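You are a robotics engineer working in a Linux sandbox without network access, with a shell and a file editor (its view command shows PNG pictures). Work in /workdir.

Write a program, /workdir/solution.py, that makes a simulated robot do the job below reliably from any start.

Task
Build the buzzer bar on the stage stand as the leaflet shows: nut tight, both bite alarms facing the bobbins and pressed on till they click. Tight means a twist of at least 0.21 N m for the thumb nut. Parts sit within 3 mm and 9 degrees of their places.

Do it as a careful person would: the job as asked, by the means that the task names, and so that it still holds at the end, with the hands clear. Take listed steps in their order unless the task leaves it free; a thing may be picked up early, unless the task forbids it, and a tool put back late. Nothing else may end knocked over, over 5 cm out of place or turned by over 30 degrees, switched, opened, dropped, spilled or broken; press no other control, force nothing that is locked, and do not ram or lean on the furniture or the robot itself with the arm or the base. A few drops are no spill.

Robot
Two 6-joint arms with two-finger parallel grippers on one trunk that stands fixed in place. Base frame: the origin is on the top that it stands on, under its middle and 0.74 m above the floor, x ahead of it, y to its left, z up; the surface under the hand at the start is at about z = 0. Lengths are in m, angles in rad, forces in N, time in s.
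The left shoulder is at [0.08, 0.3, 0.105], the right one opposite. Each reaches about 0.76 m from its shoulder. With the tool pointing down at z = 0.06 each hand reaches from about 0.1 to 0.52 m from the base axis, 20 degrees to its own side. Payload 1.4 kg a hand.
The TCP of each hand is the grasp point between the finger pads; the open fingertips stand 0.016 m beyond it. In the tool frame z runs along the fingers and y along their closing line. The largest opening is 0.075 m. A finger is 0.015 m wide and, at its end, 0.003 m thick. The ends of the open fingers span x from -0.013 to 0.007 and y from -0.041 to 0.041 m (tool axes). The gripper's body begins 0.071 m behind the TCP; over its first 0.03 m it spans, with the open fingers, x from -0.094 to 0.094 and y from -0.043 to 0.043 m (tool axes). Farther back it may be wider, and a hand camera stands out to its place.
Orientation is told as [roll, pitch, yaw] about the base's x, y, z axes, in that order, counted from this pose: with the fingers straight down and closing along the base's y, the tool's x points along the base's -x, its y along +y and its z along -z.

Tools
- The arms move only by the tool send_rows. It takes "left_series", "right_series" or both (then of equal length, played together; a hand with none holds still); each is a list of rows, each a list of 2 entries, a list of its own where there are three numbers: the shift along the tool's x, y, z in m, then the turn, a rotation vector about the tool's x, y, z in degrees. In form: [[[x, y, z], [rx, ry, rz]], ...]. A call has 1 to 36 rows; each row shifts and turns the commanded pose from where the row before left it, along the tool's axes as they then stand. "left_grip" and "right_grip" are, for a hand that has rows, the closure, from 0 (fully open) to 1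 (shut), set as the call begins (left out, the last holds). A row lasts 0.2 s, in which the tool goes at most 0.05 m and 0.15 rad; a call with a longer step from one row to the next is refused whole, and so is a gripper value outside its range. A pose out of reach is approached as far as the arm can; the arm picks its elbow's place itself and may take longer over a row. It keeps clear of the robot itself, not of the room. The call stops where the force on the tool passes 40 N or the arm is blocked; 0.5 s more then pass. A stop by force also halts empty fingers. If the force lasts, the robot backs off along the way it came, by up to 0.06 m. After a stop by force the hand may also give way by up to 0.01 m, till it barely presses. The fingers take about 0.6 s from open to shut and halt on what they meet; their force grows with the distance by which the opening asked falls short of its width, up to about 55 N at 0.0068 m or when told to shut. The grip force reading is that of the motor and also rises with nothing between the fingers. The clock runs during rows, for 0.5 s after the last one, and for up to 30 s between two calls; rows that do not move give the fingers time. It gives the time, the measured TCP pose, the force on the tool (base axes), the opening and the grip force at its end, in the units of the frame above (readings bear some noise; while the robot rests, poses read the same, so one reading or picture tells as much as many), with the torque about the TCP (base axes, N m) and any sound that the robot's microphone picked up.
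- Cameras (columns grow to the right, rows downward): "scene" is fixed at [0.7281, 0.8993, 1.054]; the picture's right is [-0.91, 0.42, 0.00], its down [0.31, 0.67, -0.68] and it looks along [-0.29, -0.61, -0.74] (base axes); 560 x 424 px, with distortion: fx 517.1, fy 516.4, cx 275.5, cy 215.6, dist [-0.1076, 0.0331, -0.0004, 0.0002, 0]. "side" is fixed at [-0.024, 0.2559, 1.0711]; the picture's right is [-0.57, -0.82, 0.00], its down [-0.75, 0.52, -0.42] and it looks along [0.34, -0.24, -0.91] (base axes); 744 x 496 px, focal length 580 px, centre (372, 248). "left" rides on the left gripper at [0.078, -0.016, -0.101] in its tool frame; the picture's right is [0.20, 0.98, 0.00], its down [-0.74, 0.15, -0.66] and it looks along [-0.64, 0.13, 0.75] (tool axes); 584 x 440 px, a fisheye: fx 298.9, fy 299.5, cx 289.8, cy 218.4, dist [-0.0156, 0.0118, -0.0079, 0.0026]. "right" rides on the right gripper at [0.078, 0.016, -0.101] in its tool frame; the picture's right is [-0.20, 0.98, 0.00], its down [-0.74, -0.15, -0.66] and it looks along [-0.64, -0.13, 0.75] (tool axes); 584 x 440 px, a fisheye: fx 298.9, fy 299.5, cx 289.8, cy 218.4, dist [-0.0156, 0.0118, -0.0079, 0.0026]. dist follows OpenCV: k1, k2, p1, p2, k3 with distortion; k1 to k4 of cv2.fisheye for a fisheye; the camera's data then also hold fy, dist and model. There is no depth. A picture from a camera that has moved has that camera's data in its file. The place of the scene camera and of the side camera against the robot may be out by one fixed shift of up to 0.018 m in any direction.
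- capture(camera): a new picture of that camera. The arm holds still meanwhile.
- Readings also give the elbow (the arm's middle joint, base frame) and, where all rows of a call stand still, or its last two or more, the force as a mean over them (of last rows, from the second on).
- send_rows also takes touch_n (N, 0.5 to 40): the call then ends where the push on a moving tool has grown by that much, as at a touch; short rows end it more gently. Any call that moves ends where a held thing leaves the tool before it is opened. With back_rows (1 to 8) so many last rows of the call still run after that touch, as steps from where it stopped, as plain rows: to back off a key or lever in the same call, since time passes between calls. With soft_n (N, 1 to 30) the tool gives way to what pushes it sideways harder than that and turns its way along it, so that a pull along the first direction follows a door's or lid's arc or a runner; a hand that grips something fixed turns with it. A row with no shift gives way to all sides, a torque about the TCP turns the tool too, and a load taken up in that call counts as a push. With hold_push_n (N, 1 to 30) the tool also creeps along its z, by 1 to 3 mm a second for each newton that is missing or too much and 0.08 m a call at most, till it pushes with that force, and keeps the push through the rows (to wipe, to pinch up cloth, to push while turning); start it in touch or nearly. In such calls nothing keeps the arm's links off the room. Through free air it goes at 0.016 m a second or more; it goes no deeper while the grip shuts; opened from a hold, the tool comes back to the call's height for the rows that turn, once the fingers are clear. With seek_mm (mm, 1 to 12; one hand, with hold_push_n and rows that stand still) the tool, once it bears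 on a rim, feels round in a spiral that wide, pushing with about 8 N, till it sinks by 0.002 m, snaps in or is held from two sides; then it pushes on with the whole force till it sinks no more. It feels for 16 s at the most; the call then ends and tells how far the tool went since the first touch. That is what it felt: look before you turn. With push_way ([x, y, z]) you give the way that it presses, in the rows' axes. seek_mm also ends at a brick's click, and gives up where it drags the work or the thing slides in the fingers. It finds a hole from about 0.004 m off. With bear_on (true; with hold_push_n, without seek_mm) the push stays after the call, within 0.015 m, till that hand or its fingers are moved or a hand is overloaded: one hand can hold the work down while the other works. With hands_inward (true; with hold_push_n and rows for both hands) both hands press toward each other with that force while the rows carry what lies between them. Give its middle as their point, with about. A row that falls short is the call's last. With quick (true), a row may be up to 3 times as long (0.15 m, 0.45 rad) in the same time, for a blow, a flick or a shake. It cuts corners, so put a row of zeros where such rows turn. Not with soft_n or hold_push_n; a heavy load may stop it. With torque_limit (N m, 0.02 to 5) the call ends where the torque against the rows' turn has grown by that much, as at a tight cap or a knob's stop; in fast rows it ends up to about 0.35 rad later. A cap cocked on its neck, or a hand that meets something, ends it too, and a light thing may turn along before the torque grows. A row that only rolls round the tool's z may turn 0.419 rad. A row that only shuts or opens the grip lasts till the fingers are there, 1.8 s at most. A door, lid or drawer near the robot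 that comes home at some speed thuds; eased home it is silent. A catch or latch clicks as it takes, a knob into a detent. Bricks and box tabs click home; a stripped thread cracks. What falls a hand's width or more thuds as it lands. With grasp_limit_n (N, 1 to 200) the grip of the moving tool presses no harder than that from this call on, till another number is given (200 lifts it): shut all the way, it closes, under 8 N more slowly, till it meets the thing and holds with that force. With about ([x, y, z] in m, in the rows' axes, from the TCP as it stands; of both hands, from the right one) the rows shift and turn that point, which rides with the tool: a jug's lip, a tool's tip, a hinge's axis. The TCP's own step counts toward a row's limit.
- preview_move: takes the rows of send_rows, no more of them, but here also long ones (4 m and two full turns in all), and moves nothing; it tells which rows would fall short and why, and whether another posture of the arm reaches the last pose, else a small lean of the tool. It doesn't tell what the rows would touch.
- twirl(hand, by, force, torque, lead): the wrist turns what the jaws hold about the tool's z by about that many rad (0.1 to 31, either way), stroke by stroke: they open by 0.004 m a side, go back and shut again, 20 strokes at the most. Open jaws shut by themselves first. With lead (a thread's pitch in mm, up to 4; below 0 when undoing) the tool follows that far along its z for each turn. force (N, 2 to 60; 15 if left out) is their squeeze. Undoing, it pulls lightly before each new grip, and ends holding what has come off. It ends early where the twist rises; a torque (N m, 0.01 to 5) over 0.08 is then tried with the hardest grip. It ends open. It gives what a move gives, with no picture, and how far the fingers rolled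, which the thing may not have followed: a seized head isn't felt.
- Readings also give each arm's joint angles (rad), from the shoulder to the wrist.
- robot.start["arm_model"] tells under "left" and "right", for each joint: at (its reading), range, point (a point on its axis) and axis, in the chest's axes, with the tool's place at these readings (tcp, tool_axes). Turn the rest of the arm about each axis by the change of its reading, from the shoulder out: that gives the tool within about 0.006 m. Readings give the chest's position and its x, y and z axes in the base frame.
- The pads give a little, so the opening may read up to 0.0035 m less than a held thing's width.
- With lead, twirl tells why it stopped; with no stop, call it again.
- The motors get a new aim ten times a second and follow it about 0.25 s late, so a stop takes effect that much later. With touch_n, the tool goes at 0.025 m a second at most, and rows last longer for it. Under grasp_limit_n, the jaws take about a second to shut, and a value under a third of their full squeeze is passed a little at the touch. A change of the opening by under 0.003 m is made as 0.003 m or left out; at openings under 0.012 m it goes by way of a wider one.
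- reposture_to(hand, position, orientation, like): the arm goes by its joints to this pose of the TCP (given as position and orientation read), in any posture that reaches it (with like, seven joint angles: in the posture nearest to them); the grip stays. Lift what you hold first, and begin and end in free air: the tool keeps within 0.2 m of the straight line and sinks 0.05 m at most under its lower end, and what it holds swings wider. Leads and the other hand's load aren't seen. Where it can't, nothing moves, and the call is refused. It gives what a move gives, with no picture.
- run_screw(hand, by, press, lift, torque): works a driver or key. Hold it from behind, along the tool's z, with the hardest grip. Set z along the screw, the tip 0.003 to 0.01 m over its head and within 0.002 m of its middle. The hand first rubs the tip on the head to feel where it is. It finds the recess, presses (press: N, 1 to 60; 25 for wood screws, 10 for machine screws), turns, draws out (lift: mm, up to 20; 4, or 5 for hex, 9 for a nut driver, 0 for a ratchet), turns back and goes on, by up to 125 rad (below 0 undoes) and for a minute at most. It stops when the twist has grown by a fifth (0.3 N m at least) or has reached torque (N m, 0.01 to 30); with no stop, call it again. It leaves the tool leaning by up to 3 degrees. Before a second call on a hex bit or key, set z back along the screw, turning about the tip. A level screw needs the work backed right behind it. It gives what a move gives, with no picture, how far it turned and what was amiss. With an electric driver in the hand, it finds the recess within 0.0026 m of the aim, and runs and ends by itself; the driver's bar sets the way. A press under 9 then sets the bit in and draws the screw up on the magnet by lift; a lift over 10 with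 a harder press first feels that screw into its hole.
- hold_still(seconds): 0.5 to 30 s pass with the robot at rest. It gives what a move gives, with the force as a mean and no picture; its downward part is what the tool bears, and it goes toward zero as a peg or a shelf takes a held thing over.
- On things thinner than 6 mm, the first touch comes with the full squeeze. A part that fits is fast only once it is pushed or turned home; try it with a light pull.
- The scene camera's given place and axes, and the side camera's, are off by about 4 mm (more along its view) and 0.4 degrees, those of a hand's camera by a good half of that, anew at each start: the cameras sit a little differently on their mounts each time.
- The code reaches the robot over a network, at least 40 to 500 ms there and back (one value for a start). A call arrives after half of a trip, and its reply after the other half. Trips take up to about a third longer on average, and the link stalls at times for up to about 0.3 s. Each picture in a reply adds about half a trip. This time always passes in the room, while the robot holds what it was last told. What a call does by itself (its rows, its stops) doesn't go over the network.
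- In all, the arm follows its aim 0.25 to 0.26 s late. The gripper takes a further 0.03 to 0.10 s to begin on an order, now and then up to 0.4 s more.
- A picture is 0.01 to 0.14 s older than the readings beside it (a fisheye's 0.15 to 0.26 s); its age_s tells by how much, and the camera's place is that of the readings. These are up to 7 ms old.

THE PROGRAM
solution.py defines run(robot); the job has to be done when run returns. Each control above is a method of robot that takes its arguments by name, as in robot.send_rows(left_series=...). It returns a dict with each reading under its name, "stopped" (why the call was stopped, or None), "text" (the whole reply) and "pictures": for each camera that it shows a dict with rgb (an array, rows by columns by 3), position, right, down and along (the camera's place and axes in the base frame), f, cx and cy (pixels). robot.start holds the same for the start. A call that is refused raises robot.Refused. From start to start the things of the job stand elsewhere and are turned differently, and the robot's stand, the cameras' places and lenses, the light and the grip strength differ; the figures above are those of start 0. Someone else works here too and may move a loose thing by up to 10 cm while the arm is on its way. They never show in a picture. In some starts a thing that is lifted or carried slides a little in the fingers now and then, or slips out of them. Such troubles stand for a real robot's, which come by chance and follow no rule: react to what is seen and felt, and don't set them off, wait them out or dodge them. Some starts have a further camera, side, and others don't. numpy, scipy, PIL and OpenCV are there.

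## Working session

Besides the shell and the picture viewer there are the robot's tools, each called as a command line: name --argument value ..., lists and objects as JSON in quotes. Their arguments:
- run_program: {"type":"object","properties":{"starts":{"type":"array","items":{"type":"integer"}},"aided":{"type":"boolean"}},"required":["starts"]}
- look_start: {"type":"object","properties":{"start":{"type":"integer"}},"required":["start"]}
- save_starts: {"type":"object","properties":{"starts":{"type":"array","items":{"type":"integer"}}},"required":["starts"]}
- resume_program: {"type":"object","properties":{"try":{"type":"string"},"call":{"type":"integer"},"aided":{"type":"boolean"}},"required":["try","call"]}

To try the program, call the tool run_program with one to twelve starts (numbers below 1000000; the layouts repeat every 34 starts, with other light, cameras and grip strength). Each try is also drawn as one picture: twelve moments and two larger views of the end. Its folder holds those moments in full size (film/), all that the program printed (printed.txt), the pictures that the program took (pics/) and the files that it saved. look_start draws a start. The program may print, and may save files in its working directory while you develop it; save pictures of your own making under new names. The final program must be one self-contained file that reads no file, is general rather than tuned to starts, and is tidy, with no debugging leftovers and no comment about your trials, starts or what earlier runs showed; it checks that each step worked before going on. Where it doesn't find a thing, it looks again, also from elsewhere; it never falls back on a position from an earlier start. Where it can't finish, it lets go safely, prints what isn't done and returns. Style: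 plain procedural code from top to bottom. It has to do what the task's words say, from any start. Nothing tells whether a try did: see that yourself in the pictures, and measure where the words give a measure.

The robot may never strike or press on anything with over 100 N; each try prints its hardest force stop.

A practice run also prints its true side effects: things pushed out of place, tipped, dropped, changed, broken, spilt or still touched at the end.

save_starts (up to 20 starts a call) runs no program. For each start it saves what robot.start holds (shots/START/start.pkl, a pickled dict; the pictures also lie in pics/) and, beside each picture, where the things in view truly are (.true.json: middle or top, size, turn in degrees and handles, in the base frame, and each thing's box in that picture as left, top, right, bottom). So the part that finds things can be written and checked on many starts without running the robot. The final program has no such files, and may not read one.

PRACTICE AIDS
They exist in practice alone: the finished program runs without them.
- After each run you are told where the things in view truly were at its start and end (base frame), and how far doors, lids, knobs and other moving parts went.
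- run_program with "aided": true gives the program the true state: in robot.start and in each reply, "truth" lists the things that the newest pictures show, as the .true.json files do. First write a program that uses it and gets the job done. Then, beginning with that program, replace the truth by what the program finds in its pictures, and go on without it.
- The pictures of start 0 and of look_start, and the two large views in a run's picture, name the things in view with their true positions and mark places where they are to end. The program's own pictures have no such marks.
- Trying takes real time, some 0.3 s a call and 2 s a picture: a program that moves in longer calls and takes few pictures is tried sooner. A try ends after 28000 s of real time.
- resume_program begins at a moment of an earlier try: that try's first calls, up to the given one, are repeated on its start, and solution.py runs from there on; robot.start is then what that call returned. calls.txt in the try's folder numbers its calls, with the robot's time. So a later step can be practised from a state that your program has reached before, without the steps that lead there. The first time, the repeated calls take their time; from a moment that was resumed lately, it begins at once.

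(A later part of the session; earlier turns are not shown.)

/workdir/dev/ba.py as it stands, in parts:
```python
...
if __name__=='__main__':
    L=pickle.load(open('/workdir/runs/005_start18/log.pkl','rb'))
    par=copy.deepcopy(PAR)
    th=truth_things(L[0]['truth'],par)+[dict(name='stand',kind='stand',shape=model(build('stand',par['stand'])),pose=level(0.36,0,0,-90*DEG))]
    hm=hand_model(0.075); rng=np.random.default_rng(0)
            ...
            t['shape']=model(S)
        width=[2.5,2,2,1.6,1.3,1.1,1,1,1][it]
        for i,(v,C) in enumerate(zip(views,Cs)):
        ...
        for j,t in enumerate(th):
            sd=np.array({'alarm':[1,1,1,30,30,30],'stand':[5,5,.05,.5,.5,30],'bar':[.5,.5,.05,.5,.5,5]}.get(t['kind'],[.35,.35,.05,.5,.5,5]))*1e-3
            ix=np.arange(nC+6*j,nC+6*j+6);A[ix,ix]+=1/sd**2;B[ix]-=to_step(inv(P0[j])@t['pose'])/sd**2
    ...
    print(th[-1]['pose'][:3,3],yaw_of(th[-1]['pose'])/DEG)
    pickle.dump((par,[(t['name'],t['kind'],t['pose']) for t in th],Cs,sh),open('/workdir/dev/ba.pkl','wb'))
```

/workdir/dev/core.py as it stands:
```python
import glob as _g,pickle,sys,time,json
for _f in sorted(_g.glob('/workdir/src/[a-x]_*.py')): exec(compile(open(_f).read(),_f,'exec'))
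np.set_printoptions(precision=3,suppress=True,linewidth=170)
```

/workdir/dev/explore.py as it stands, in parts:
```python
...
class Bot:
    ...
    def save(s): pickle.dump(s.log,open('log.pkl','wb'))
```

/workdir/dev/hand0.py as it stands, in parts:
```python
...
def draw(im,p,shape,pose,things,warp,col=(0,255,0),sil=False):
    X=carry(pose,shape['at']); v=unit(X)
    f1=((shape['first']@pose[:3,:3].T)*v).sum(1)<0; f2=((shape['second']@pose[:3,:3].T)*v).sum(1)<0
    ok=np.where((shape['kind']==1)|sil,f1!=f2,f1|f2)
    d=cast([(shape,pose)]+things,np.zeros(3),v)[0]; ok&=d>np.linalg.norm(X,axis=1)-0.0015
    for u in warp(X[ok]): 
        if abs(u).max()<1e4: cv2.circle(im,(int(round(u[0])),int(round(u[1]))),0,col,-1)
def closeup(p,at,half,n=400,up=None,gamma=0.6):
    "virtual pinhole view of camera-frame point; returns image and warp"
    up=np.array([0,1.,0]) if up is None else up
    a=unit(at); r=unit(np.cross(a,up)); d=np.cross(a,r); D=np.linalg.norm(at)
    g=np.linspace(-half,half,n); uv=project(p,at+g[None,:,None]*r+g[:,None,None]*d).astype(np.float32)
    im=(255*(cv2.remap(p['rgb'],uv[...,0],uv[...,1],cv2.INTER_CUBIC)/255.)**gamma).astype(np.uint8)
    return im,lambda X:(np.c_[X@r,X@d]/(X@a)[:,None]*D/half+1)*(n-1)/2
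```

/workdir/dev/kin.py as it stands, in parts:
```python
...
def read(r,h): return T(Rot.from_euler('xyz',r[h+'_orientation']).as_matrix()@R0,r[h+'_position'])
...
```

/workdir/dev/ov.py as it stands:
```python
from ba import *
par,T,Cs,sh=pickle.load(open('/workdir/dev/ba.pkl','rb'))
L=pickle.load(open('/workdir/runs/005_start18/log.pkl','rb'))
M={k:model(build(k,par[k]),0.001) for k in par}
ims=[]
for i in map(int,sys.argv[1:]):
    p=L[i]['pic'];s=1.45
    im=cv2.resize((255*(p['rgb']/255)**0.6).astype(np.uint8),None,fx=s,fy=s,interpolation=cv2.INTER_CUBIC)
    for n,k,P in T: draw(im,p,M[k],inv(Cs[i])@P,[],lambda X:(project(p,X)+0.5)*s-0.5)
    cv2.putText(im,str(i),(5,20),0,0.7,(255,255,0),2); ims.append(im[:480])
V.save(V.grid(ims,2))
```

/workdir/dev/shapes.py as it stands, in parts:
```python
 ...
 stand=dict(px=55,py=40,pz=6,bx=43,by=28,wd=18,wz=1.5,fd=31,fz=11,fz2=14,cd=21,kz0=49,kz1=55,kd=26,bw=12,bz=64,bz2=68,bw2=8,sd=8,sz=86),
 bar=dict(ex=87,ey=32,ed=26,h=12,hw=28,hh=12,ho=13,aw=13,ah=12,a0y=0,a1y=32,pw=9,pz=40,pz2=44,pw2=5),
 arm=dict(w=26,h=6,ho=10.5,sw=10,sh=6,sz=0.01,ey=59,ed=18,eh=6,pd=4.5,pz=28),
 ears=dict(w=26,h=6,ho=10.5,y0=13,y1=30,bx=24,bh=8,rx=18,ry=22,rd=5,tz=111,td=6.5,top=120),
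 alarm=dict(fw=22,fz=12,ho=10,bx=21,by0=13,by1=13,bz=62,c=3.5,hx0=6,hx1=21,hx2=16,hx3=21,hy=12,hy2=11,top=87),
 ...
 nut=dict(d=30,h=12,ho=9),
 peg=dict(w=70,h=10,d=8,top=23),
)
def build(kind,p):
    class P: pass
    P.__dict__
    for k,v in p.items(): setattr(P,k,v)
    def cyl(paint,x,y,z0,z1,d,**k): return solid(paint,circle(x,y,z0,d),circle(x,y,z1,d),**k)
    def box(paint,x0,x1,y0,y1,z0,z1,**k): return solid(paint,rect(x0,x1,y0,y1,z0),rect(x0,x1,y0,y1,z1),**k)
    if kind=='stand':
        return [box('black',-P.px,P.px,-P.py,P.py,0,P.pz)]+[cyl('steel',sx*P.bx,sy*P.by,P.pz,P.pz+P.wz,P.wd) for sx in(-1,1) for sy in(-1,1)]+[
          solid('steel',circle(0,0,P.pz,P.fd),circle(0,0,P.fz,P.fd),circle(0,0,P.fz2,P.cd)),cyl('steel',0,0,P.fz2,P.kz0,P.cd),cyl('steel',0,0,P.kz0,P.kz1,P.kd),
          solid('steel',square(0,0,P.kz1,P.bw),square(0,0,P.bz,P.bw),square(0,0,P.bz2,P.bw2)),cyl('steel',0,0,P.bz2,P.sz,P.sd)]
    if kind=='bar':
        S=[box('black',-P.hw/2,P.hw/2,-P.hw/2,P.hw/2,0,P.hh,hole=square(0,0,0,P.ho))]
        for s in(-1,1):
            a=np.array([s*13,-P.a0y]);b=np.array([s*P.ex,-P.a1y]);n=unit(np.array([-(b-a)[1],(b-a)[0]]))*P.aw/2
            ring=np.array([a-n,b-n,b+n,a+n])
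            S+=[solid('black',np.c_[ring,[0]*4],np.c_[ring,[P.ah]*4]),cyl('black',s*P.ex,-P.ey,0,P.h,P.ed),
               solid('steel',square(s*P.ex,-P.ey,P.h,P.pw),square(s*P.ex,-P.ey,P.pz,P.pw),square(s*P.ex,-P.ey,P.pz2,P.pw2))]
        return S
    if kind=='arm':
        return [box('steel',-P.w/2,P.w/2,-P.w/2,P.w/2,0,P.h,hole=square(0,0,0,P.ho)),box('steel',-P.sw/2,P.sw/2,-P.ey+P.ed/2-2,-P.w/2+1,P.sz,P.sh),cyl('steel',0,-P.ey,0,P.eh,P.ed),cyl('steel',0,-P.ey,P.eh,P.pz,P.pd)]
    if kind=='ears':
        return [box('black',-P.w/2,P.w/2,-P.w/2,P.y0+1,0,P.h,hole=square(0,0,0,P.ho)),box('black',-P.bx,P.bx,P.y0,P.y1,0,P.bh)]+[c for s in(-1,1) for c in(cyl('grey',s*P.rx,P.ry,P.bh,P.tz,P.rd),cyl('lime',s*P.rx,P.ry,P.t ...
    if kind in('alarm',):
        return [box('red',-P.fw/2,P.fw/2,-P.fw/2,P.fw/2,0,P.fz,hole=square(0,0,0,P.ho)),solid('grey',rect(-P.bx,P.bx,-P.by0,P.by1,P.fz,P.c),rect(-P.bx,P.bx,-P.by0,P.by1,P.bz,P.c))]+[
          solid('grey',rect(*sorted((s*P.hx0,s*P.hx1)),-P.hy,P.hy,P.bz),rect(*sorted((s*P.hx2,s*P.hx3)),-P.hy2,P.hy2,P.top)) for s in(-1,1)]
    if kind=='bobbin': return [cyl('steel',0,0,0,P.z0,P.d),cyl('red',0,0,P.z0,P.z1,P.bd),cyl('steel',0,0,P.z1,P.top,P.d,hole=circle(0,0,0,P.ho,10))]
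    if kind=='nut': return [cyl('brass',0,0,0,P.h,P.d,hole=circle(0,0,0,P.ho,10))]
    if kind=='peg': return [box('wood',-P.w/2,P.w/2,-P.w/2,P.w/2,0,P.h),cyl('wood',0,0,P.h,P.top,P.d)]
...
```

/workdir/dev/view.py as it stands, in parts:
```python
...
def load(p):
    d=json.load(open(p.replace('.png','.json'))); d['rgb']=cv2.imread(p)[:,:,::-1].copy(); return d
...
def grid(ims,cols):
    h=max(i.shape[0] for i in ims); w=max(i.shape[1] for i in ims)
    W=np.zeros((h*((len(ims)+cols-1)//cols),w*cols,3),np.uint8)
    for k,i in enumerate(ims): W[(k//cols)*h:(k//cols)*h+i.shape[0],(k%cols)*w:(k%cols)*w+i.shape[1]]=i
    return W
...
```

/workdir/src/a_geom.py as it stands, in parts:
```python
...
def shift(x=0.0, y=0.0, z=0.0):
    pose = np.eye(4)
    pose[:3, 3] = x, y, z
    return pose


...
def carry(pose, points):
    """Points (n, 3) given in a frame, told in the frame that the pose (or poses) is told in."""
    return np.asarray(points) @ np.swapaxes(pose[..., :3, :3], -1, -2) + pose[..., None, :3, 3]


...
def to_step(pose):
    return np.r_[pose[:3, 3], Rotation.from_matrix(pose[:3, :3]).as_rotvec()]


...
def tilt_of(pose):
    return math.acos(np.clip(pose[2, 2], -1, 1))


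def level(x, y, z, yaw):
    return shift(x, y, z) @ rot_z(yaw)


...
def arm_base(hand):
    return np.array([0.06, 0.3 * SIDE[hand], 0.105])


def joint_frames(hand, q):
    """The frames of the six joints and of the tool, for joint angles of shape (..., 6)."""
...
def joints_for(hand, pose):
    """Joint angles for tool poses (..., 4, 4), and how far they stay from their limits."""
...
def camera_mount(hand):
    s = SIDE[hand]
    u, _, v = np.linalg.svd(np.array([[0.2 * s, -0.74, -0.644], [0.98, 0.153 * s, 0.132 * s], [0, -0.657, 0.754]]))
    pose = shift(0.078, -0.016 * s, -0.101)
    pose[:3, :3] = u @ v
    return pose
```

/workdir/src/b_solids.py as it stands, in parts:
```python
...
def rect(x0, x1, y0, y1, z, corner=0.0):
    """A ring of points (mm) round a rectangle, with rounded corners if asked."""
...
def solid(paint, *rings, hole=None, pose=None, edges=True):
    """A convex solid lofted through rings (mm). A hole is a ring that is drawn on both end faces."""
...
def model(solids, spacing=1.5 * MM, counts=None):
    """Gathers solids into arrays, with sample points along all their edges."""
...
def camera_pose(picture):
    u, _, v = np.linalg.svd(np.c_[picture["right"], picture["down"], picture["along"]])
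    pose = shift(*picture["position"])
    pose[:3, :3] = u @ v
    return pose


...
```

View /workdir/pics/a.png

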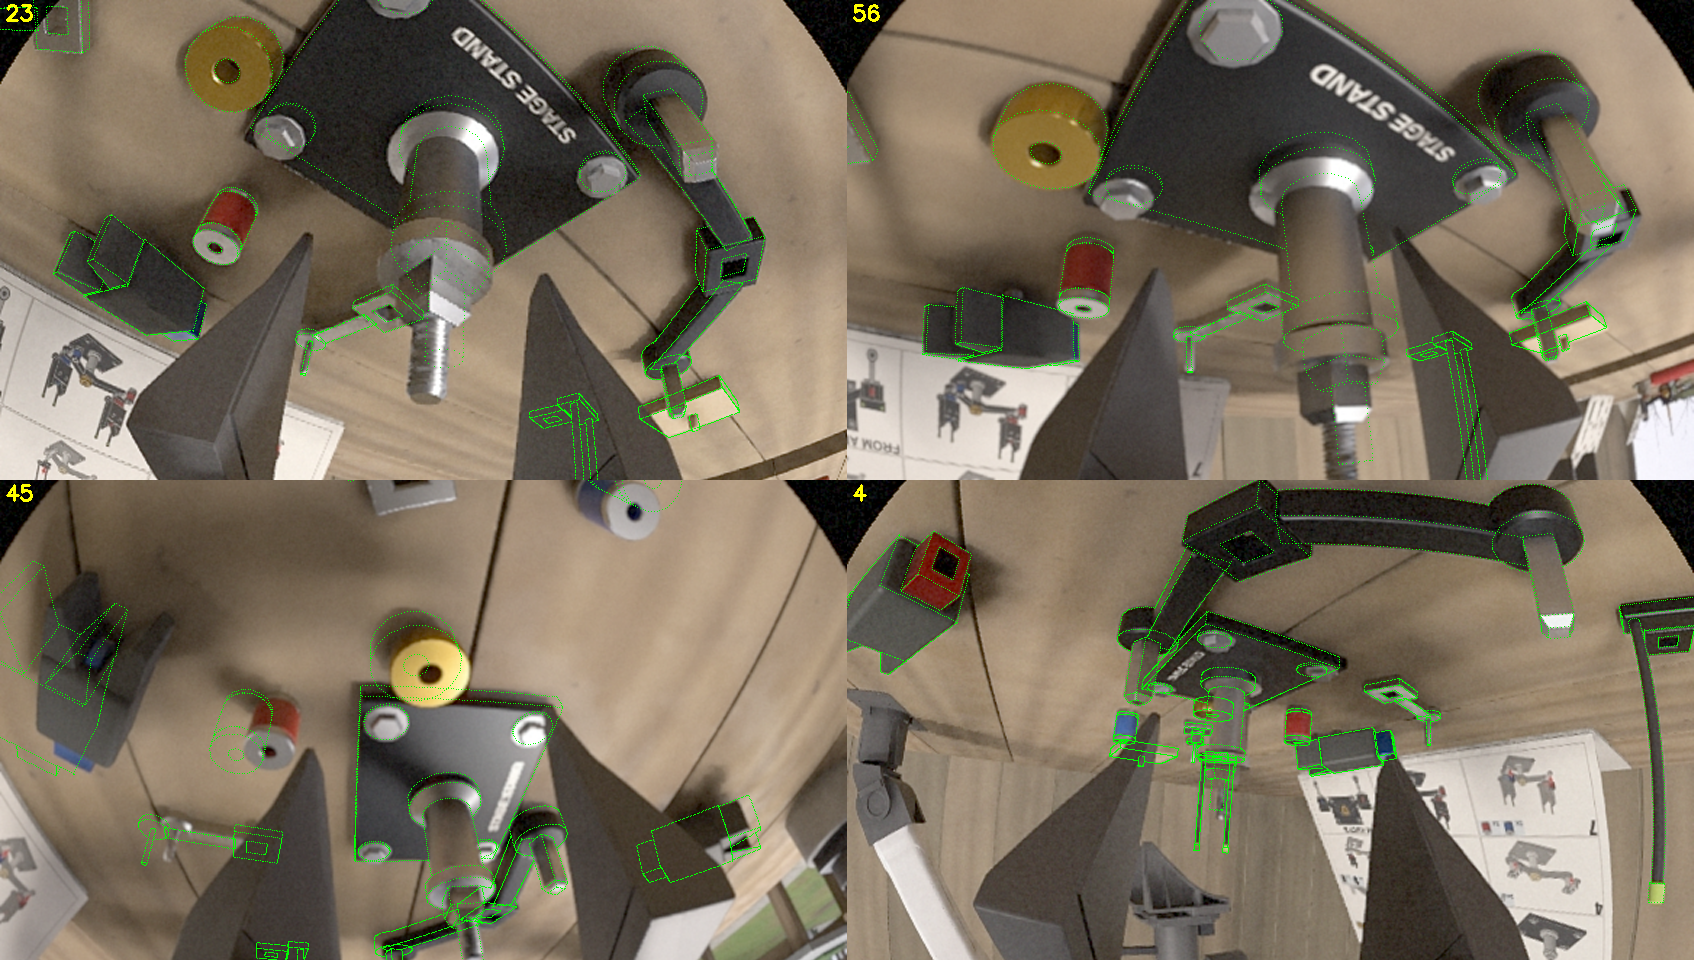

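```bash
cd /workdir/dev; python3 - <<'E'
import re
s=open('ba.py').read()
s=s.replace("level(0.36,0,0,-90*DEG)","level(0.370,0,0,-90*DEG)")
open('ba.py','w').write(s)
s=open('shapes.py').read()
s=s.replace("bar=dict(ex=87,ey=32,ed=26,h=12,hw=28,hh=12,ho=13,aw=13,ah=12,a0y=0,a1y=32,pw=9,pz=40,pz2=44,pw2=5)","bar=dict(ex=85,ey=30,ed=30,h=12,hw=28,hh=12,ho=13,aw=13,ah=12,a0y=0,a1y=33,pw=10,pz=41,pz2=44,pw2=6)")
s=s.replace("sz=0.01,ey=59,ed=18,eh=6,pd=4.5","sz=0.01,ey=59,ed=18,eh=6,pd=4").replace("y0=13,y1=30,bx=24,bh=8,rx=18,ry=22,rd=5","y0=13,y1=30,bx=24,bh=6.5,rx=18,ry=23.5,rd=5")
open('shapes.py','w').write(s)
E
time python3 ba.py; python3 ov.py 23 56 45 34
```

```text
0 0.763 [22, 24, 45, 48, 56]
1 0.799 [24, 45]
2 0.819 [24]
3 0.811 [24, 45]
4 0.798 [24, 45]
5 0.783 [24, 45]
6 0.771 [24, 45]
7 0.769 [24, 45]
8 0.768 [24]
stand px=54.0 py=41.6 pz=7.4 bx=44.0 by=31.5 wd=17.8 wz=0.8 fd=33.8 fz=13.3 fz2=17.4 cd=21.8 kz0=55.2 kz1=55.3 kd=27.1 bw=11.6 bz=61.3 bz2=71.4 bw2=12.1 sd=7.7 sz=89.4
bar ex=85.0 ey=29.8 ed=28.9 h=12.7 hw=28.8 hh=12.5 ho=12.5 aw=12.8 ah=12.5 a0y=-1.9 a1y=35.9 pw=9.7 pz=40.0 pz2=43.1 pw2=6.1
arm w=25.3 h=5.5 ho=10.9 sw=9.7 sh=5.2 sz=5.3 ey=57.9 ed=17.8 eh=5.0 pd=3.0 pz=25.2
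ears w=25.7 h=6.0 ho=10.9 y0=13.5 y1=29.7 bx=23.5 bh=5.7 rx=18.0 ry=24.0 rd=5.2 tz=111.4 td=6.7 top=118.6
alarm fw=21.2 fz=14.3 ho=11.0 bx=20.0 by0=12.7 by1=12.5 bz=63.1 c=-0.4 hx0=4.4 hx1=20.8 hx2=15.0 hx3=19.9 hy=11.6 hy2=11.6 top=85.6
bobbin d=19.0 z0=3.2 z1=21.5 top=25.0 bd=19.3 ho=5.6
nut d=29.4 h=10.6 ho=8.5
peg w=69.1 h=10.1 d=7.0 top=22.1
[ 0.37  -0.    -0.001] -90.00371332976768
real	0m35.076s
user	0m41.787s
sys	0m0.540s
```

View /workdir/pics/a.png

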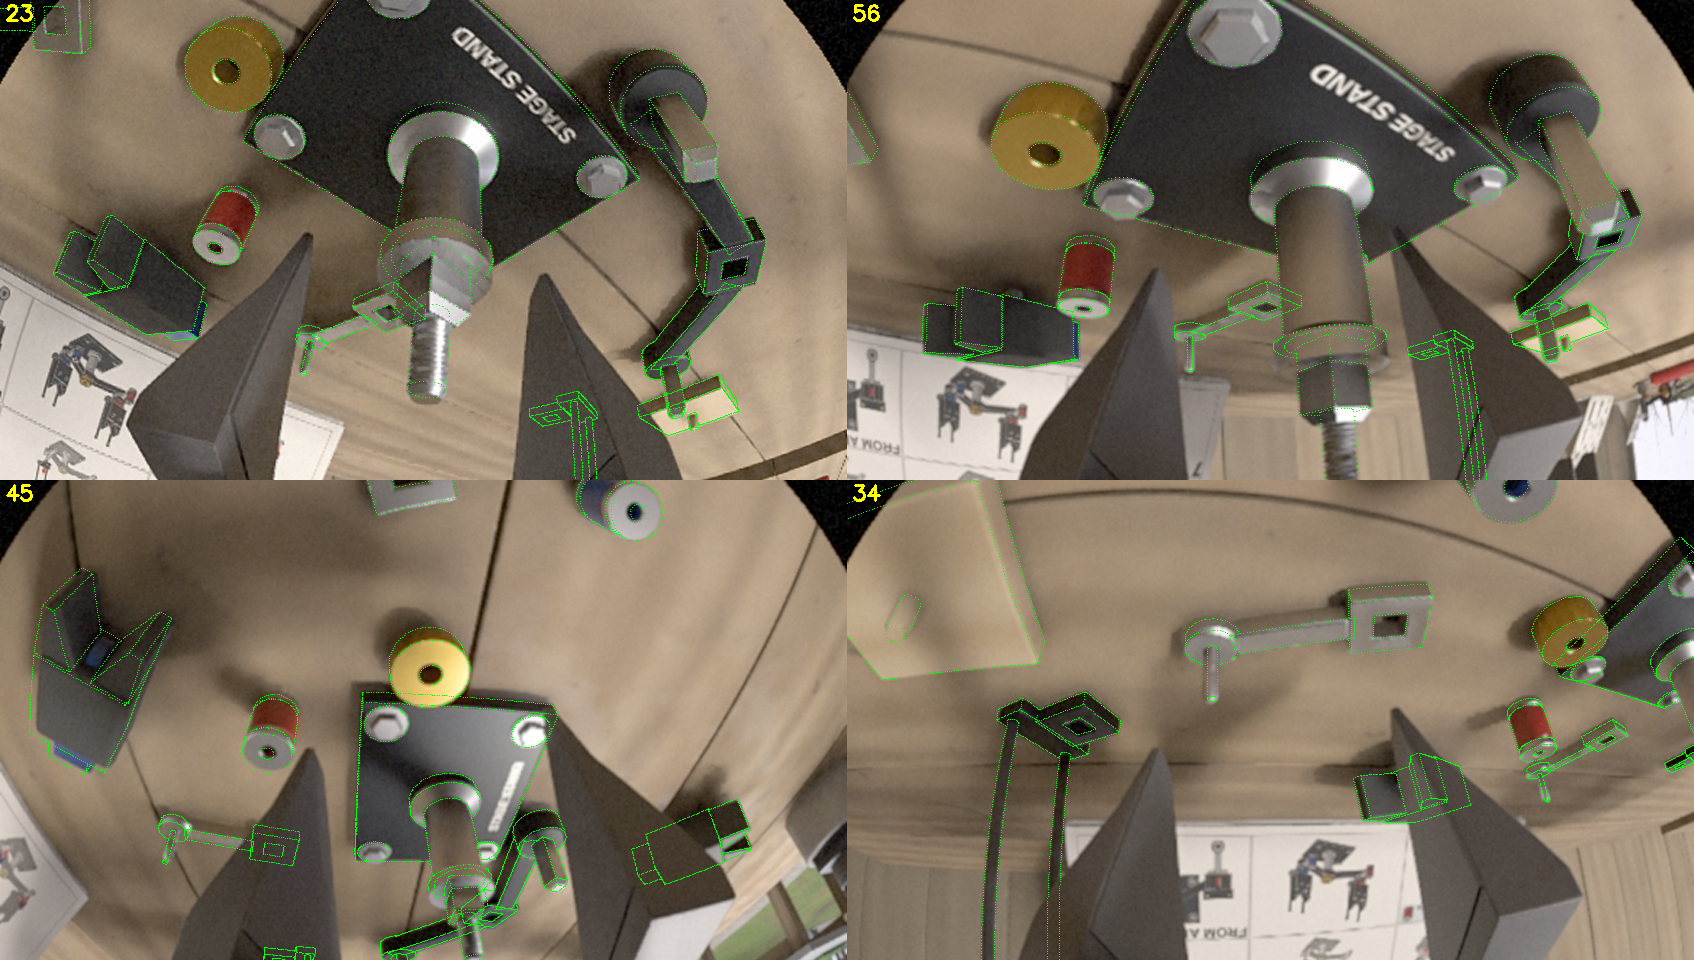

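```bash
cd /workdir/dev; python3 - <<'E'
s=open('shapes.py').read()
import re
s=re.sub(r" stand=dict\(.*\),"," stand=dict(px=54.5,py=42,pz=7,bx=44,by=31.5,wd=18,wz=1.2,fd=34,fz=13,fz2=17,cd=22,kz0=55,kz1=60,kd=27,bw=12,bz=69.5,bz2=72,bw2=8.5,sd=8,sz=90),",s)
s=re.sub(r" alarm=dict\(.*\),"," alarm=dict(fw=21.3,fz=14,ho=11,bx=20.5,by0=13,by1=13,bz=63.5,c=3,e=1.5,hx0=4.5,hx1=21,hx2=15,hx3=20,hy=11.6,hy2=11.6,top=86),",s)
s=s.replace("solid('grey',rect(-P.bx,P.bx,-P.by0,P.by1,P.fz,P.c),rect(-P.bx,P.bx,-P.by0,P.by1,P.bz,P.c))","solid('grey',rect(-P.bx+P.e,P.bx-P.e,-P.by0+P.e,P.by1-P.e,P.fz,P.c*0.5),rect(-P.bx,P.bx,-P.by0,P.by1,P.fz+P.e*1.2,P.c),rect(-P.bx,P.bx,-P.by0,P.by1,P.bz,P.c))")
s=s.replace("sh=6,sz=0.01,ey=59,ed=18,eh=6,pd=4","sh=6,ey=58,ed=18,eh=5.5,pd=4").replace("P.sz,P.sh)","0,P.sh)").replace("a0y=0,a1y=33","a0y=-2,a1y=36")
open('shapes.py','w').write(s)
E
python3 ba.py | tail -10; cat > cl.py <<'E'
from ba import *
par,T,Cs,sh=pickle.load(open('/workdir/dev/ba.pkl','rb'))
L=pickle.load(open('/workdir/runs/005_start18/log.pkl','rb'))
M={k:model(build(k,par[k]),0.0005) for k in par}
ims=[]
for i,kind,at,half in eval(sys.argv[1]):
    p=L[i]['pic'];C=Cs[i]
    n,k,P=min((t for t in T if t[1]==kind),key=lambda t:np.linalg.norm(t[2][:3,3]-L[i]['P']))
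    X=inv(C)@P; im,w=closeup(p,carry(X,[np.array(at)*MM])[0],half*MM,400,C[2,:3]); draw(im,p,M[k],X,[],w)
    cv2.putText(im,str(i),(5,20),0,0.7,(255,255,0),2); ims.append(im)
V.save(V.grid(ims,4))
E
python3 cl.py "[(24,'stand',(0,0,70),25),(57,'stand',(0,0,70),25),(3,'bar',(85,-30,25),25),(4,'bar',(85,-30,25),25),(8,'arm',(0,-50,12),25),(34,'arm',(0,-50,12),25),(30,'bobbin',(0,0,13),20),(46,'nut',(0,0,6),20),(16,'alarm',(0,0,45),50),(15,'alarm',(0,0,45),50),(12,'ears',(0,10,5),35),(38,'ears',(0,10,5),35)]"
```

```text
8 0.794 []
stand px=54.2 py=41.7 pz=6.9 bx=44.0 by=31.5 wd=17.7 wz=1.0 fd=33.8 fz=12.9 fz2=17.1 cd=21.8 kz0=55.0 kz1=61.0 kd=27.0 bw=11.8 bz=71.0 bz2=71.2 bw2=12.2 sd=7.6 sz=90.5
bar ex=85.0 ey=29.8 ed=29.1 h=12.4 hw=28.8 hh=12.4 ho=12.5 aw=12.9 ah=12.2 a0y=-1.9 a1y=35.9 pw=9.7 pz=39.8 pz2=42.9 pw2=6.0
arm w=25.1 h=3.2 ho=10.9 sw=8.7 sh=3.0 ey=57.9 ed=18.8 eh=2.0 pd=3.0 pz=22.6
ears w=26.2 h=5.1 ho=10.9 y0=13.2 y1=29.8 bx=23.5 bh=4.8 rx=18.0 ry=23.8 rd=5.2 tz=110.6 td=6.6 top=117.7
alarm fw=21.2 fz=13.5 ho=11.0 bx=20.6 by0=13.7 by1=13.4 bz=62.6 c=2.5 e=2.3 hx0=4.2 hx1=21.1 hx2=14.9 hx3=19.9 hy=11.3 hy2=11.7 top=85.7
bobbin d=19.1 z0=2.1 z1=20.4 top=23.9 bd=19.4 ho=5.6
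nut d=29.6 h=9.8 ho=8.4
peg w=69.2 h=9.4 d=7.0 top=21.1
[ 0.37  -0.    -0.001] -89.99849735609257
```

View /workdir/pics/a.png

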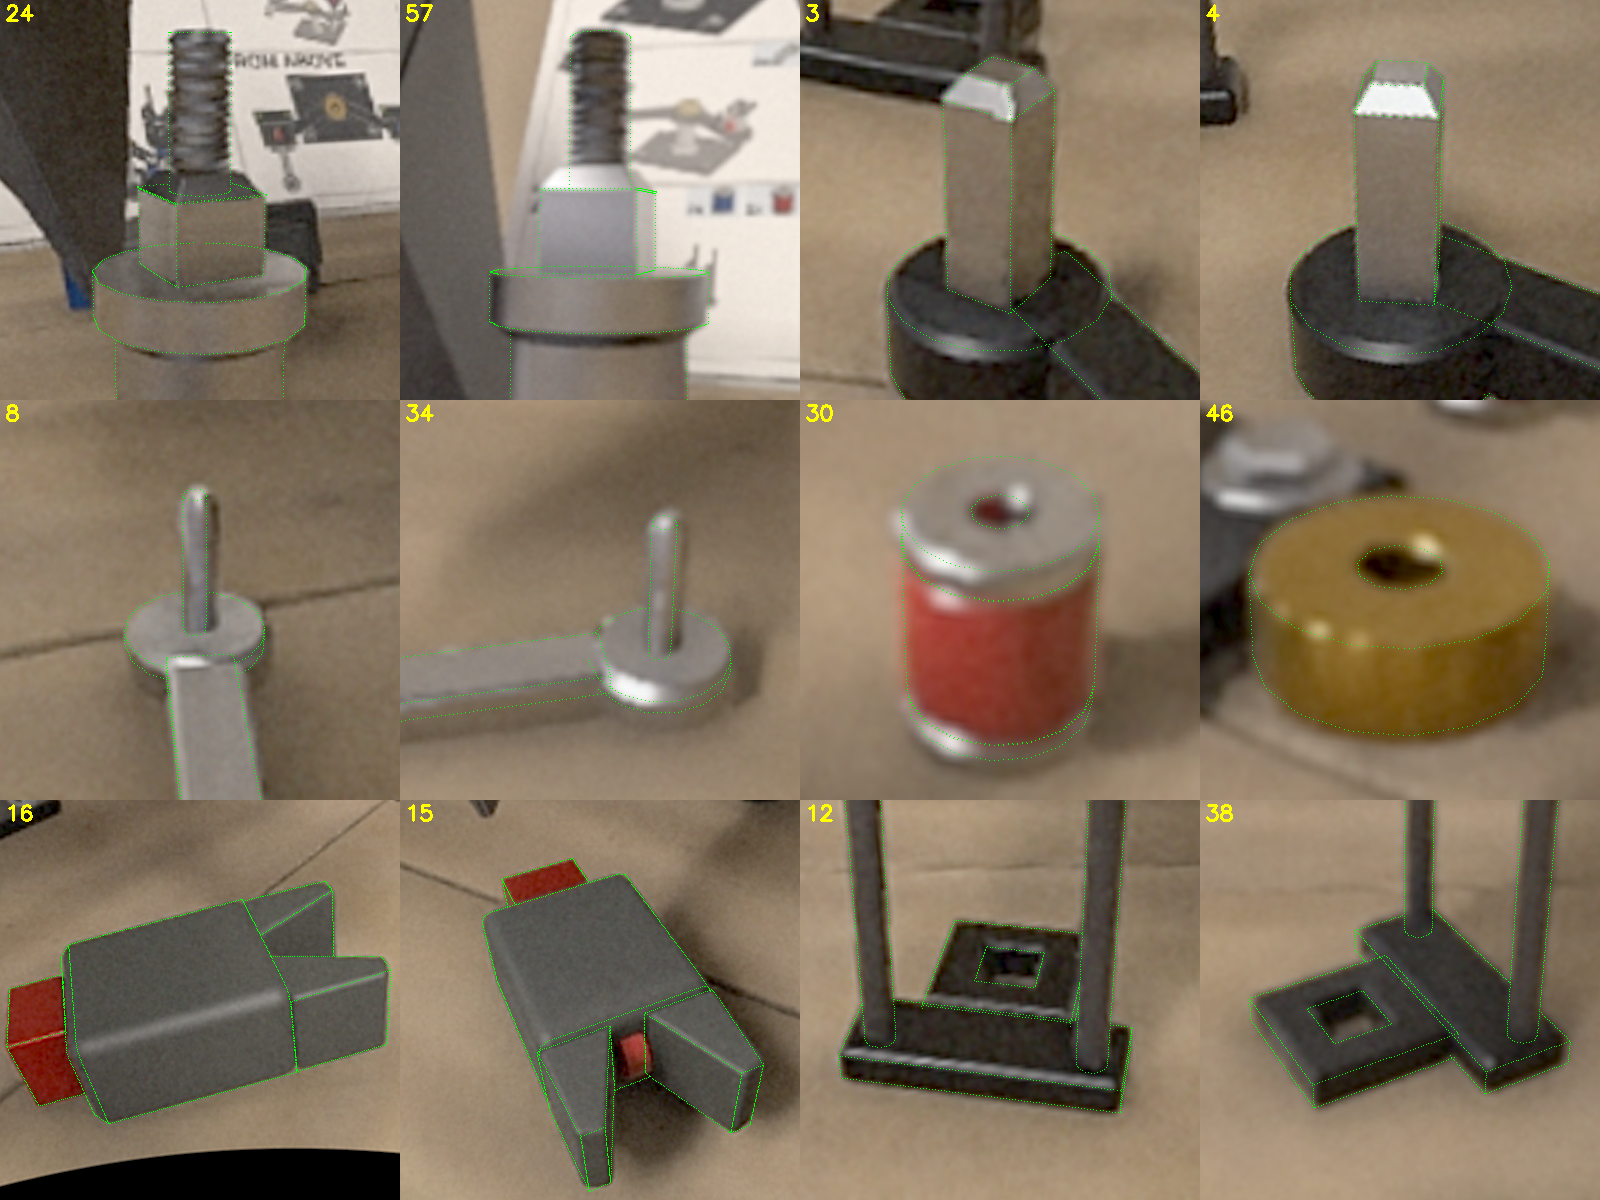

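```bash
cd /workdir/dev; python3 - <<'E'
s=open('shapes.py').read()
import re
s=re.sub(r" stand=dict\(.*\),"," stand=dict(px=54.5,py=42,pz=6,bx=44,by=31.5,wd=18,wz=1.2,fd=34,fz=12,fz2=16,cd=22,kz0=54,kz1=60,kd=27,bw=12,bz=70,bz2=73,bw2=8,sd=8,sz=89.6),",s)
s=s.replace("ed=30,h=12,hw=28,hh=12,ho=13,aw=13,ah=12","ed=30,h=13.5,hw=29,hh=13.5,ho=12.5,aw=13,ah=13.5").replace("arm=dict(w=26,h=6,ho=10.5,sw=10,sh=6,ey=58,ed=18,eh=5.5","arm=dict(w=26,h=8,ho=11,sw=10,sh=8,ey=58,ed=19,eh=7").replace("ears=dict(w=26,h=6,ho=10.5","ears=dict(w=26,h=7.5,ho=11").replace("bh=6.5","bh=7.5").replace("peg=dict(w=70,h=10","peg=dict(w=70,h=11.5")
open('shapes.py','w').write(s)
s=open('ba.py').read()
s=s.replace("[5,5,.05,.5,.5,30]","[.2,.2,.001,.01,.01,1]").replace("[.5,.5,.05,.5,.5,5]","[.5,.5,.001,.01,.01,5]").replace("[.35,.35,.05,.5,.5,5]","[.3,.3,.001,.01,.01,5]").replace("[2.5,2,2,1.6,1.3,1.1,1,1,1]","[1.5,1.3,1.2,1,1,.8,.8,.8,.8]")
open('ba.py','w').write(s)
E
python3 ba.py | tail -10; cat > err.py <<'E'
from core import *
par,T,Cs,sh=pickle.load(open('/workdir/dev/ba.pkl','rb'))
L=pickle.load(open('/workdir/runs/005_start18/log.pkl','rb'))
np.set_printoptions(precision=1)
for i,(l,C) in enumerate(zip(L,Cs)):
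    if i%2: continue
    h=l['h'];Cr=camera_pose(l['pic']);K=camera_mount(h)
    Mt=C@inv(K);Mr=Cr@inv(K);q=joints_for(h,Mr)[0]
    print(i,h[0],'q',np.round(q/DEG).astype(int),'dtcp',(Mt[:3,3]-Mr[:3,3])*1e3,'drot',to_step(Mt@inv(Mr))[3:]/DEG,'dq',(joints_for(h,Mt)[0]-q)/DEG)
print([(n,(P[:3,3]*1e3),tilt_of(P)/DEG) for n,k,P in T if k=='alarm'])
E
python3 err.py
```

```text
8 0.757 []
stand px=54.0 py=41.5 pz=7.5 bx=44.0 by=31.5 wd=17.7 wz=0.8 fd=33.9 fz=13.4 fz2=17.5 cd=21.8 kz0=55.4 kz1=61.5 kd=27.0 bw=11.9 bz=71.4 bz2=74.3 bw2=8.0 sd=7.6 sz=90.9
bar ex=85.1 ey=29.9 ed=28.8 h=13.0 hw=28.5 hh=12.7 ho=12.4 aw=12.7 ah=12.6 a0y=-1.8 a1y=36.0 pw=9.7 pz=40.3 pz2=43.4 pw2=6.1
arm w=25.6 h=6.9 ho=10.8 sw=9.3 sh=6.8 ey=57.8 ed=18.7 eh=6.6 pd=3.1 pz=26.8
ears w=25.3 h=6.8 ho=10.9 y0=13.7 y1=29.6 bx=23.4 bh=6.4 rx=18.0 ry=24.1 rd=5.2 tz=112.0 td=6.7 top=119.1
alarm fw=21.3 fz=13.5 ho=11.0 bx=20.7 by0=13.8 by1=13.5 bz=62.4 c=2.9 e=2.4 hx0=4.1 hx1=21.1 hx2=14.9 hx3=20.0 hy=11.2 hy2=11.7 top=85.5
bobbin d=19.2 z0=4.7 z1=22.7 top=26.3 bd=19.4 ho=5.6
nut d=29.2 h=11.3 ho=8.5
peg w=69.1 h=10.7 d=7.0 top=22.6
[ 0.37 -0.   -0.  ] -90.00432380691858
0 l q [-39  15  97  64  11  69] dtcp [ -2.2 -11.1   2.5] drot [ 0.2 -4.6 -0.2] dq [-3.3 -2.1  2.3 -4.1 -3.5 -2.8]
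2 l q [-29  12 101  63 -11 -69] dtcp [ 2.3 -9.7  2.3] drot [ 1.1 -4.  -0.2] dq [-2.8 -1.1  0.8 -2.1 -3.2 -2.4]
4 l q [-23  -8 129  26  29  37] dtcp [-2.2 -8.   5.9] drot [ 1.1 -4.2  1.2] dq [-3.7 -3.2  2.3 -3.7 -5.1 -2.7]
6 l q [-32  56  36  74   0   0] dtcp [ -0.6 -11.4   1.3] drot [ 1.1 -4.2  0.3] dq [-2.2 -3.3  6.1 -5.7 -3.8 -1.6]
8 l q [-31  33  80  32   1   1] dtcp [ -2.4 -10.7   6.8] drot [ 0.8 -3.9  1.1] dq [-2.5 -1.7  2.4 -3.5 -4.3 -1.2]
10 l q [-10  42  58  66   0   1] dtcp [ 0.9 -5.7  2. ] drot [ 2.4 -3.4  0.7] dq [-1.8 -3.   4.9 -4.7 -3.5 -1.6]
12 l q [-12   0 114  31  -1  -1] dtcp [-1.  -5.7  8.8] drot [ 1.8 -3.7  1.1] dq [-2.6 -2.6  1.9 -2.3 -4.3 -1.5]
14 l q [-64  21  90  69   0   1] dtcp [ -4.9 -18.1  -3.1] drot [-1.3 -4.4 -0.6] dq [-3.5  0.5 -0.4 -3.  -3.5 -2.8]
16 l q [-63 -17 134  29   1   1] dtcp [ -5.  -15.3   7. ] drot [-1.4 -3.9  1.3] dq [-5.1  0.2 -0.5 -2.5 -6.2 -3.4]
18 l q [-3 17 95 68  0 -1] dtcp [ 0.8 -3.8  0.7] drot [ 2.6 -3.5 -0.5] dq [-2.1 -2.9  3.1 -3.5 -2.9 -1.4]
20 l q [  0  -3 126  23   1   1] dtcp [-2.1 -1.4  8.8] drot [ 2.3 -3.3  1.4] dq [-1.9 -3.4  2.5 -2.2 -3.8 -1.4]
22 l q [-44  40  65  61   0   1] dtcp [ -2.5 -14.8   0.6] drot [ 0.3 -4.4  0.1] dq [-2.8 -0.9  1.7 -3.6 -4.  -1.9]
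24 l q [-44  21 100  24   0   0] dtcp [ -2.4 -12.2   6.2] drot [ 0.1 -4.1  1.3] dq [-2.9 -0.8  0.9 -2.9 -4.9 -1.7]
26 l q [-58   7 115  26 -30 -38] dtcp [ -4.5 -14.3   8.8] drot [-0.7 -3.8  1. ] dq [-3.4  0.5 -1.1 -0.6 -4.8 -2.4]
28 r q [33 47 49 69  0 -1] dtcp [  5.3 -16.   -8.1] drot [-5.   3.5 -0.1] dq [ -1.1   8.3 -13.4  10.7   2.1  -1.4]
30 r q [ 33  12 100  34  -1  -1] dtcp [  7.  -12.6 -15.1] drot [-4.8  3.6 -0.4] dq [-1.2  4.8 -4.6  5.3  1.4 -1.8]
32 r q [20 38 69 73  0  0] dtcp [ 4.7 -8.8 -0.8] drot [-3.8  4.   0.4] dq [-0.4  6.4 -9.5  8.1  2.2 -0.7]
34 r q [ 19   6 116  23  -1  -1] dtcp [  4.1  -8.  -13.9] drot [-3.5  4.6 -0.4] dq [-0.5  5.2 -4.8  5.1  1.5 -1.1]
36 r q [ 4 41 59 65  0 -1] dtcp [-0.2 -2.1 -5.7] drot [-2.1  5.3  0.3] dq [  0.4   7.6 -12.    9.9   1.7  -0.2]
38 r q [  6   1 114  31   0   1] dtcp [  2.   -3.7 -12.9] drot [-2.1  5.2 -0.4] dq [ 0.2  5.1 -4.4  4.6  1.6 -0.4]
40 r q [28 24 91 65  0  0] dtcp [  8.3 -12.4  -0.8] drot [-4.4  3.4  0.2] dq [-1.2  5.2 -6.4  6.1  2.4 -1.3]
42 r q [ 27  -6 129  23  -1  -2] dtcp [  6.  -10.8 -14. ] drot [-4.2  3.9 -0.4] dq [-1.2  5.4 -3.6  3.6  1.3 -1.8]
44 r q [36 29 74 77  0  1] dtcp [ 10.  -14.2  -1.9] drot [-5.1  2.9  0.3] dq [-1.4  5.6 -7.1  6.8  2.5 -1.6]
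46 r q [ 35   1 121  24   0   0] dtcp [  8.  -13.7 -14.8] drot [-4.9  3.5 -0.3] dq [-1.7  5.  -3.8  4.4  1.1 -2.3]
48 r q [26 33 78 36  0  0] dtcp [  4.4 -10.4 -15.1] drot [-4.3  4.2 -0.5] dq [-0.6  5.6 -7.5  7.5  1.8 -1.1]
50 r q [ 2 20 96 65  0  1] dtcp [ 3.  -3.2  1. ] drot [-2.1  5.2  0.2] dq [ 0.3  5.6 -6.9  6.6  1.9  0.2]
52 r q [  0  -3 127  22  -1  -2] dtcp [  0.7  -1.9 -13.2] drot [-1.5  5.3 -0.6] dq [ 0.5  5.1 -3.8  4.   1.8  0.2]
54 r q [44 44 59 63  0 -1] dtcp [ 10.8 -18.7  -8.9] drot [-5.8  2.5 -0.1] dq [-1.6  6.5 -9.4  8.7  2.2 -2. ]
56 r q [ 44  21 101  23   0  -1] dtcp [ 10.9 -16.8 -16.1] drot [-5.7  2.5 -0.4] dq [-1.8  4.5 -4.6  5.9  1.3 -2.4]
58 r q [ 33   5 117  25 -29 -38] dtcp [  8.4  -9.9 -16.1] drot [-4.6  3.5 -0.4] dq [-1.2  5.3 -4.7  5.8  1.4 -1.9]
[('red bite alarm', array([211.1,  67.7,  10.8]), 80.53617061115924), ('blue bite alarm', array([545.8, -35.3,  11.1]), 80.50293730532297)]
```

```bash
cd /workdir/dev
cat > err2.py <<'E'
from core import *
par,T,Cs,sh=pickle.load(open('/workdir/dev/ba.pkl','rb'))
L=pickle.load(open('/workdir/runs/005_start18/log.pkl','rb'))
np.set_printoptions(precision=2)
def twist_cols(F,p):  # world twist at point p for each local dof of frame F
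    R=F[:3,:3]; return np.vstack([np.c_[R,np.cross(R.T,p-F[:3,3]).T],np.c_[np.zeros((3,3)),R]])
def grav(h,q):
    F=joint_frames(h,q); ax=[f[:3,a] for f,a in zip(F,(2,1,1,1,0,2))]
    ms=[(1,carry(F[1],[[0,0,.13]])[0],1.2),(2,carry(F[2],[[-.05,0,.12]])[0],1.0),(3,carry(F[3],[[-.04,0,.05]])[0],.45),(4,carry(F[4],[[0,0,0]])[0],.4),(5,carry(F[5],[[0,0,.07]])[0],.7)]
    return np.array([sum(np.cross(p-F[j][:3,3],[0,0,-9.81*m])@ax[j] for k,p,m in ms if k>=j) for j in range(6)])
for h in HANDS:
    rows=[];Y=[];prev=None
    for l,C in zip(L,Cs):
        if l['h']!=h: continue
        Cr=camera_pose(l['pic']);K=camera_mount(h);Mr=Cr@inv(K);Mt=C@inv(K);q=joints_for(h,Mr)[0];F=joint_frames(h,q);p=Mr[:3,3]
        rot=to_step(Mt@inv(Mr))[3:]
        J=np.array([twist_cols(F[j],p)[:,3+a] for j,a in enumerate((2,1,1,1,0,2))]).T
        d=np.zeros(6) if prev is None else np.sign(q-prev)*(abs(q-prev)>0.03); prev=q
        rows.append(dict(off=J,tool=twist_cols(F[6],p),base=twist_cols(shift(*arm_base(h)),p),gain=J*q,grav=J*grav(h,q),gsign=J*np.tanh(grav(h,q)/0.1),back=J*d,
           link=np.hstack([twist_cols(F[j],p) for j in range(6)]),sin=np.hstack([J*np.sin(q),J*np.cos(q)])))
        Y.append(np.r_[Mt[:3,3]-p,rot])
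    W=np.array([1000]*3+[200]*3)
    for keys in(['off'],['off','tool'],['off','tool','base'],['off','tool','gain'],['off','tool','grav'],['off','tool','base','grav'],['off','tool','base','gain'],['off','tool','base','back'],['off','tool','base','link'],['off','tool','base','grav','back'],['off','tool','base','grav','back','gain','link','gsign']):
        A=np.vstack([np.hstack([r[k] for k in keys])*W[:,None] for r in rows]);y=np.concatenate([v*W for v in Y])
        x=np.linalg.solve(A.T@A+np.eye(A.shape[1])*200,A.T@y);res=(y-A@x).reshape(-1,6)/W
        print(h,keys,'rms mm',res[:,:3].std(0)*1e3,'deg',res[:,3:].std(0)/DEG)
        if keys==['off','tool','base','grav','back']:
            for i,k in enumerate(keys): print('   ',k,x[6*i:6*i+6]*(np.array([1e3]*3+[1/DEG]*3) if k in('tool','base') else 1/DEG))
E
python3 err2.py
```

```text
left ['off'] rms mm [2.16 4.89 2.89] deg [0.54 0.58 0.18]
left ['off', 'tool'] rms mm [2.17 4.81 2.71] deg [0.42 0.34 0.15]
left ['off', 'tool', 'base'] rms mm [0.38 0.65 0.41] deg [0.11 0.14 0.16]
left ['off', 'tool', 'gain'] rms mm [3.07 3.14 1.19] deg [0.46 0.34 0.42]
left ['off', 'tool', 'grav'] rms mm [2.16 4.91 1.07] deg [0.45 0.34 0.14]
left ['off', 'tool', 'base', 'grav'] rms mm [0.38 0.59 0.35] deg [0.08 0.1  0.16]
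left ['off', 'tool', 'base', 'gain'] rms mm [0.38 0.58 0.35] deg [0.08 0.1  0.15]
left ['off', 'tool', 'base', 'back'] rms mm [0.3  0.46 0.36] deg [0.11 0.14 0.15]
left ['off', 'tool', 'base', 'link'] rms mm [0.36 0.52 0.33] deg [0.12 0.13 0.15]
left ['off', 'tool', 'base', 'grav', 'back'] rms mm [0.3  0.43 0.33] deg [0.08 0.1  0.14]
    off [-0.15  0.49 -0.37 -3.57 -2.49  0.04]
    tool [-1.01 -2.04 -0.15 -0.26  0.02  0.04]
    base [-14.79  -5.96   2.76   0.03  -0.8   -0.15]
    grav [ 0.    0.04  0.09  0.2   0.47 -0.  ]
    back [-0.06 -0.01 -0.01 -0.   -0.05 -0.05]
left ['off', 'tool', 'base', 'grav', 'back', 'gain', 'link', 'gsign'] rms mm [0.27 0.35 0.29] deg [0.07 0.09 0.13]
right ['off'] rms mm [3.06 5.96 5.35] deg [0.43 0.47 0.23]
right ['off', 'tool'] rms mm [2.49 5.85 5.51] deg [0.46 0.41 0.21]
right ['off', 'tool', 'base'] rms mm [1.65 0.97 1.65] deg [0.11 0.37 0.16]
right ['off', 'tool', 'gain'] rms mm [2.2  2.07 2.72] deg [0.5  0.62 0.76]
right ['off', 'tool', 'grav'] rms mm [2.44 6.09 2.51] deg [0.51 0.59 0.23]
right ['off', 'tool', 'base', 'grav'] rms mm [1.6  0.82 1.61] deg [0.09 0.38 0.15]
right ['off', 'tool', 'base', 'gain'] rms mm [1.6  0.79 1.6 ] deg [0.1  0.37 0.16]
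right ['off', 'tool', 'base', 'back'] rms mm [1.57 0.9  1.62] deg [0.09 0.35 0.16]
right ['off', 'tool', 'base', 'link'] rms mm [1.59 0.68 1.47] deg [0.12 0.37 0.13]
right ['off', 'tool', 'base', 'grav', 'back'] rms mm [1.54 0.8  1.57] deg [0.08 0.36 0.15]
    off [ 0.22 -0.01  0.39  6.33  1.14  0.03]
    tool [-1.63 -2.7  -1.91  0.16 -0.13  0.04]
    base [ 24.59   1.63 -11.98  -0.45  -1.2    0.22]
    grav [ 0.    0.06 -0.18  0.41 -0.7   0.  ]
    back [-0.06 -0.04  0.06 -0.08 -0.02  0.  ]
right ['off', 'tool', 'base', 'grav', 'back', 'gain', 'link', 'gsign'] rms mm [1.45 0.68 1.46] deg [0.11 0.33 0.13]
```

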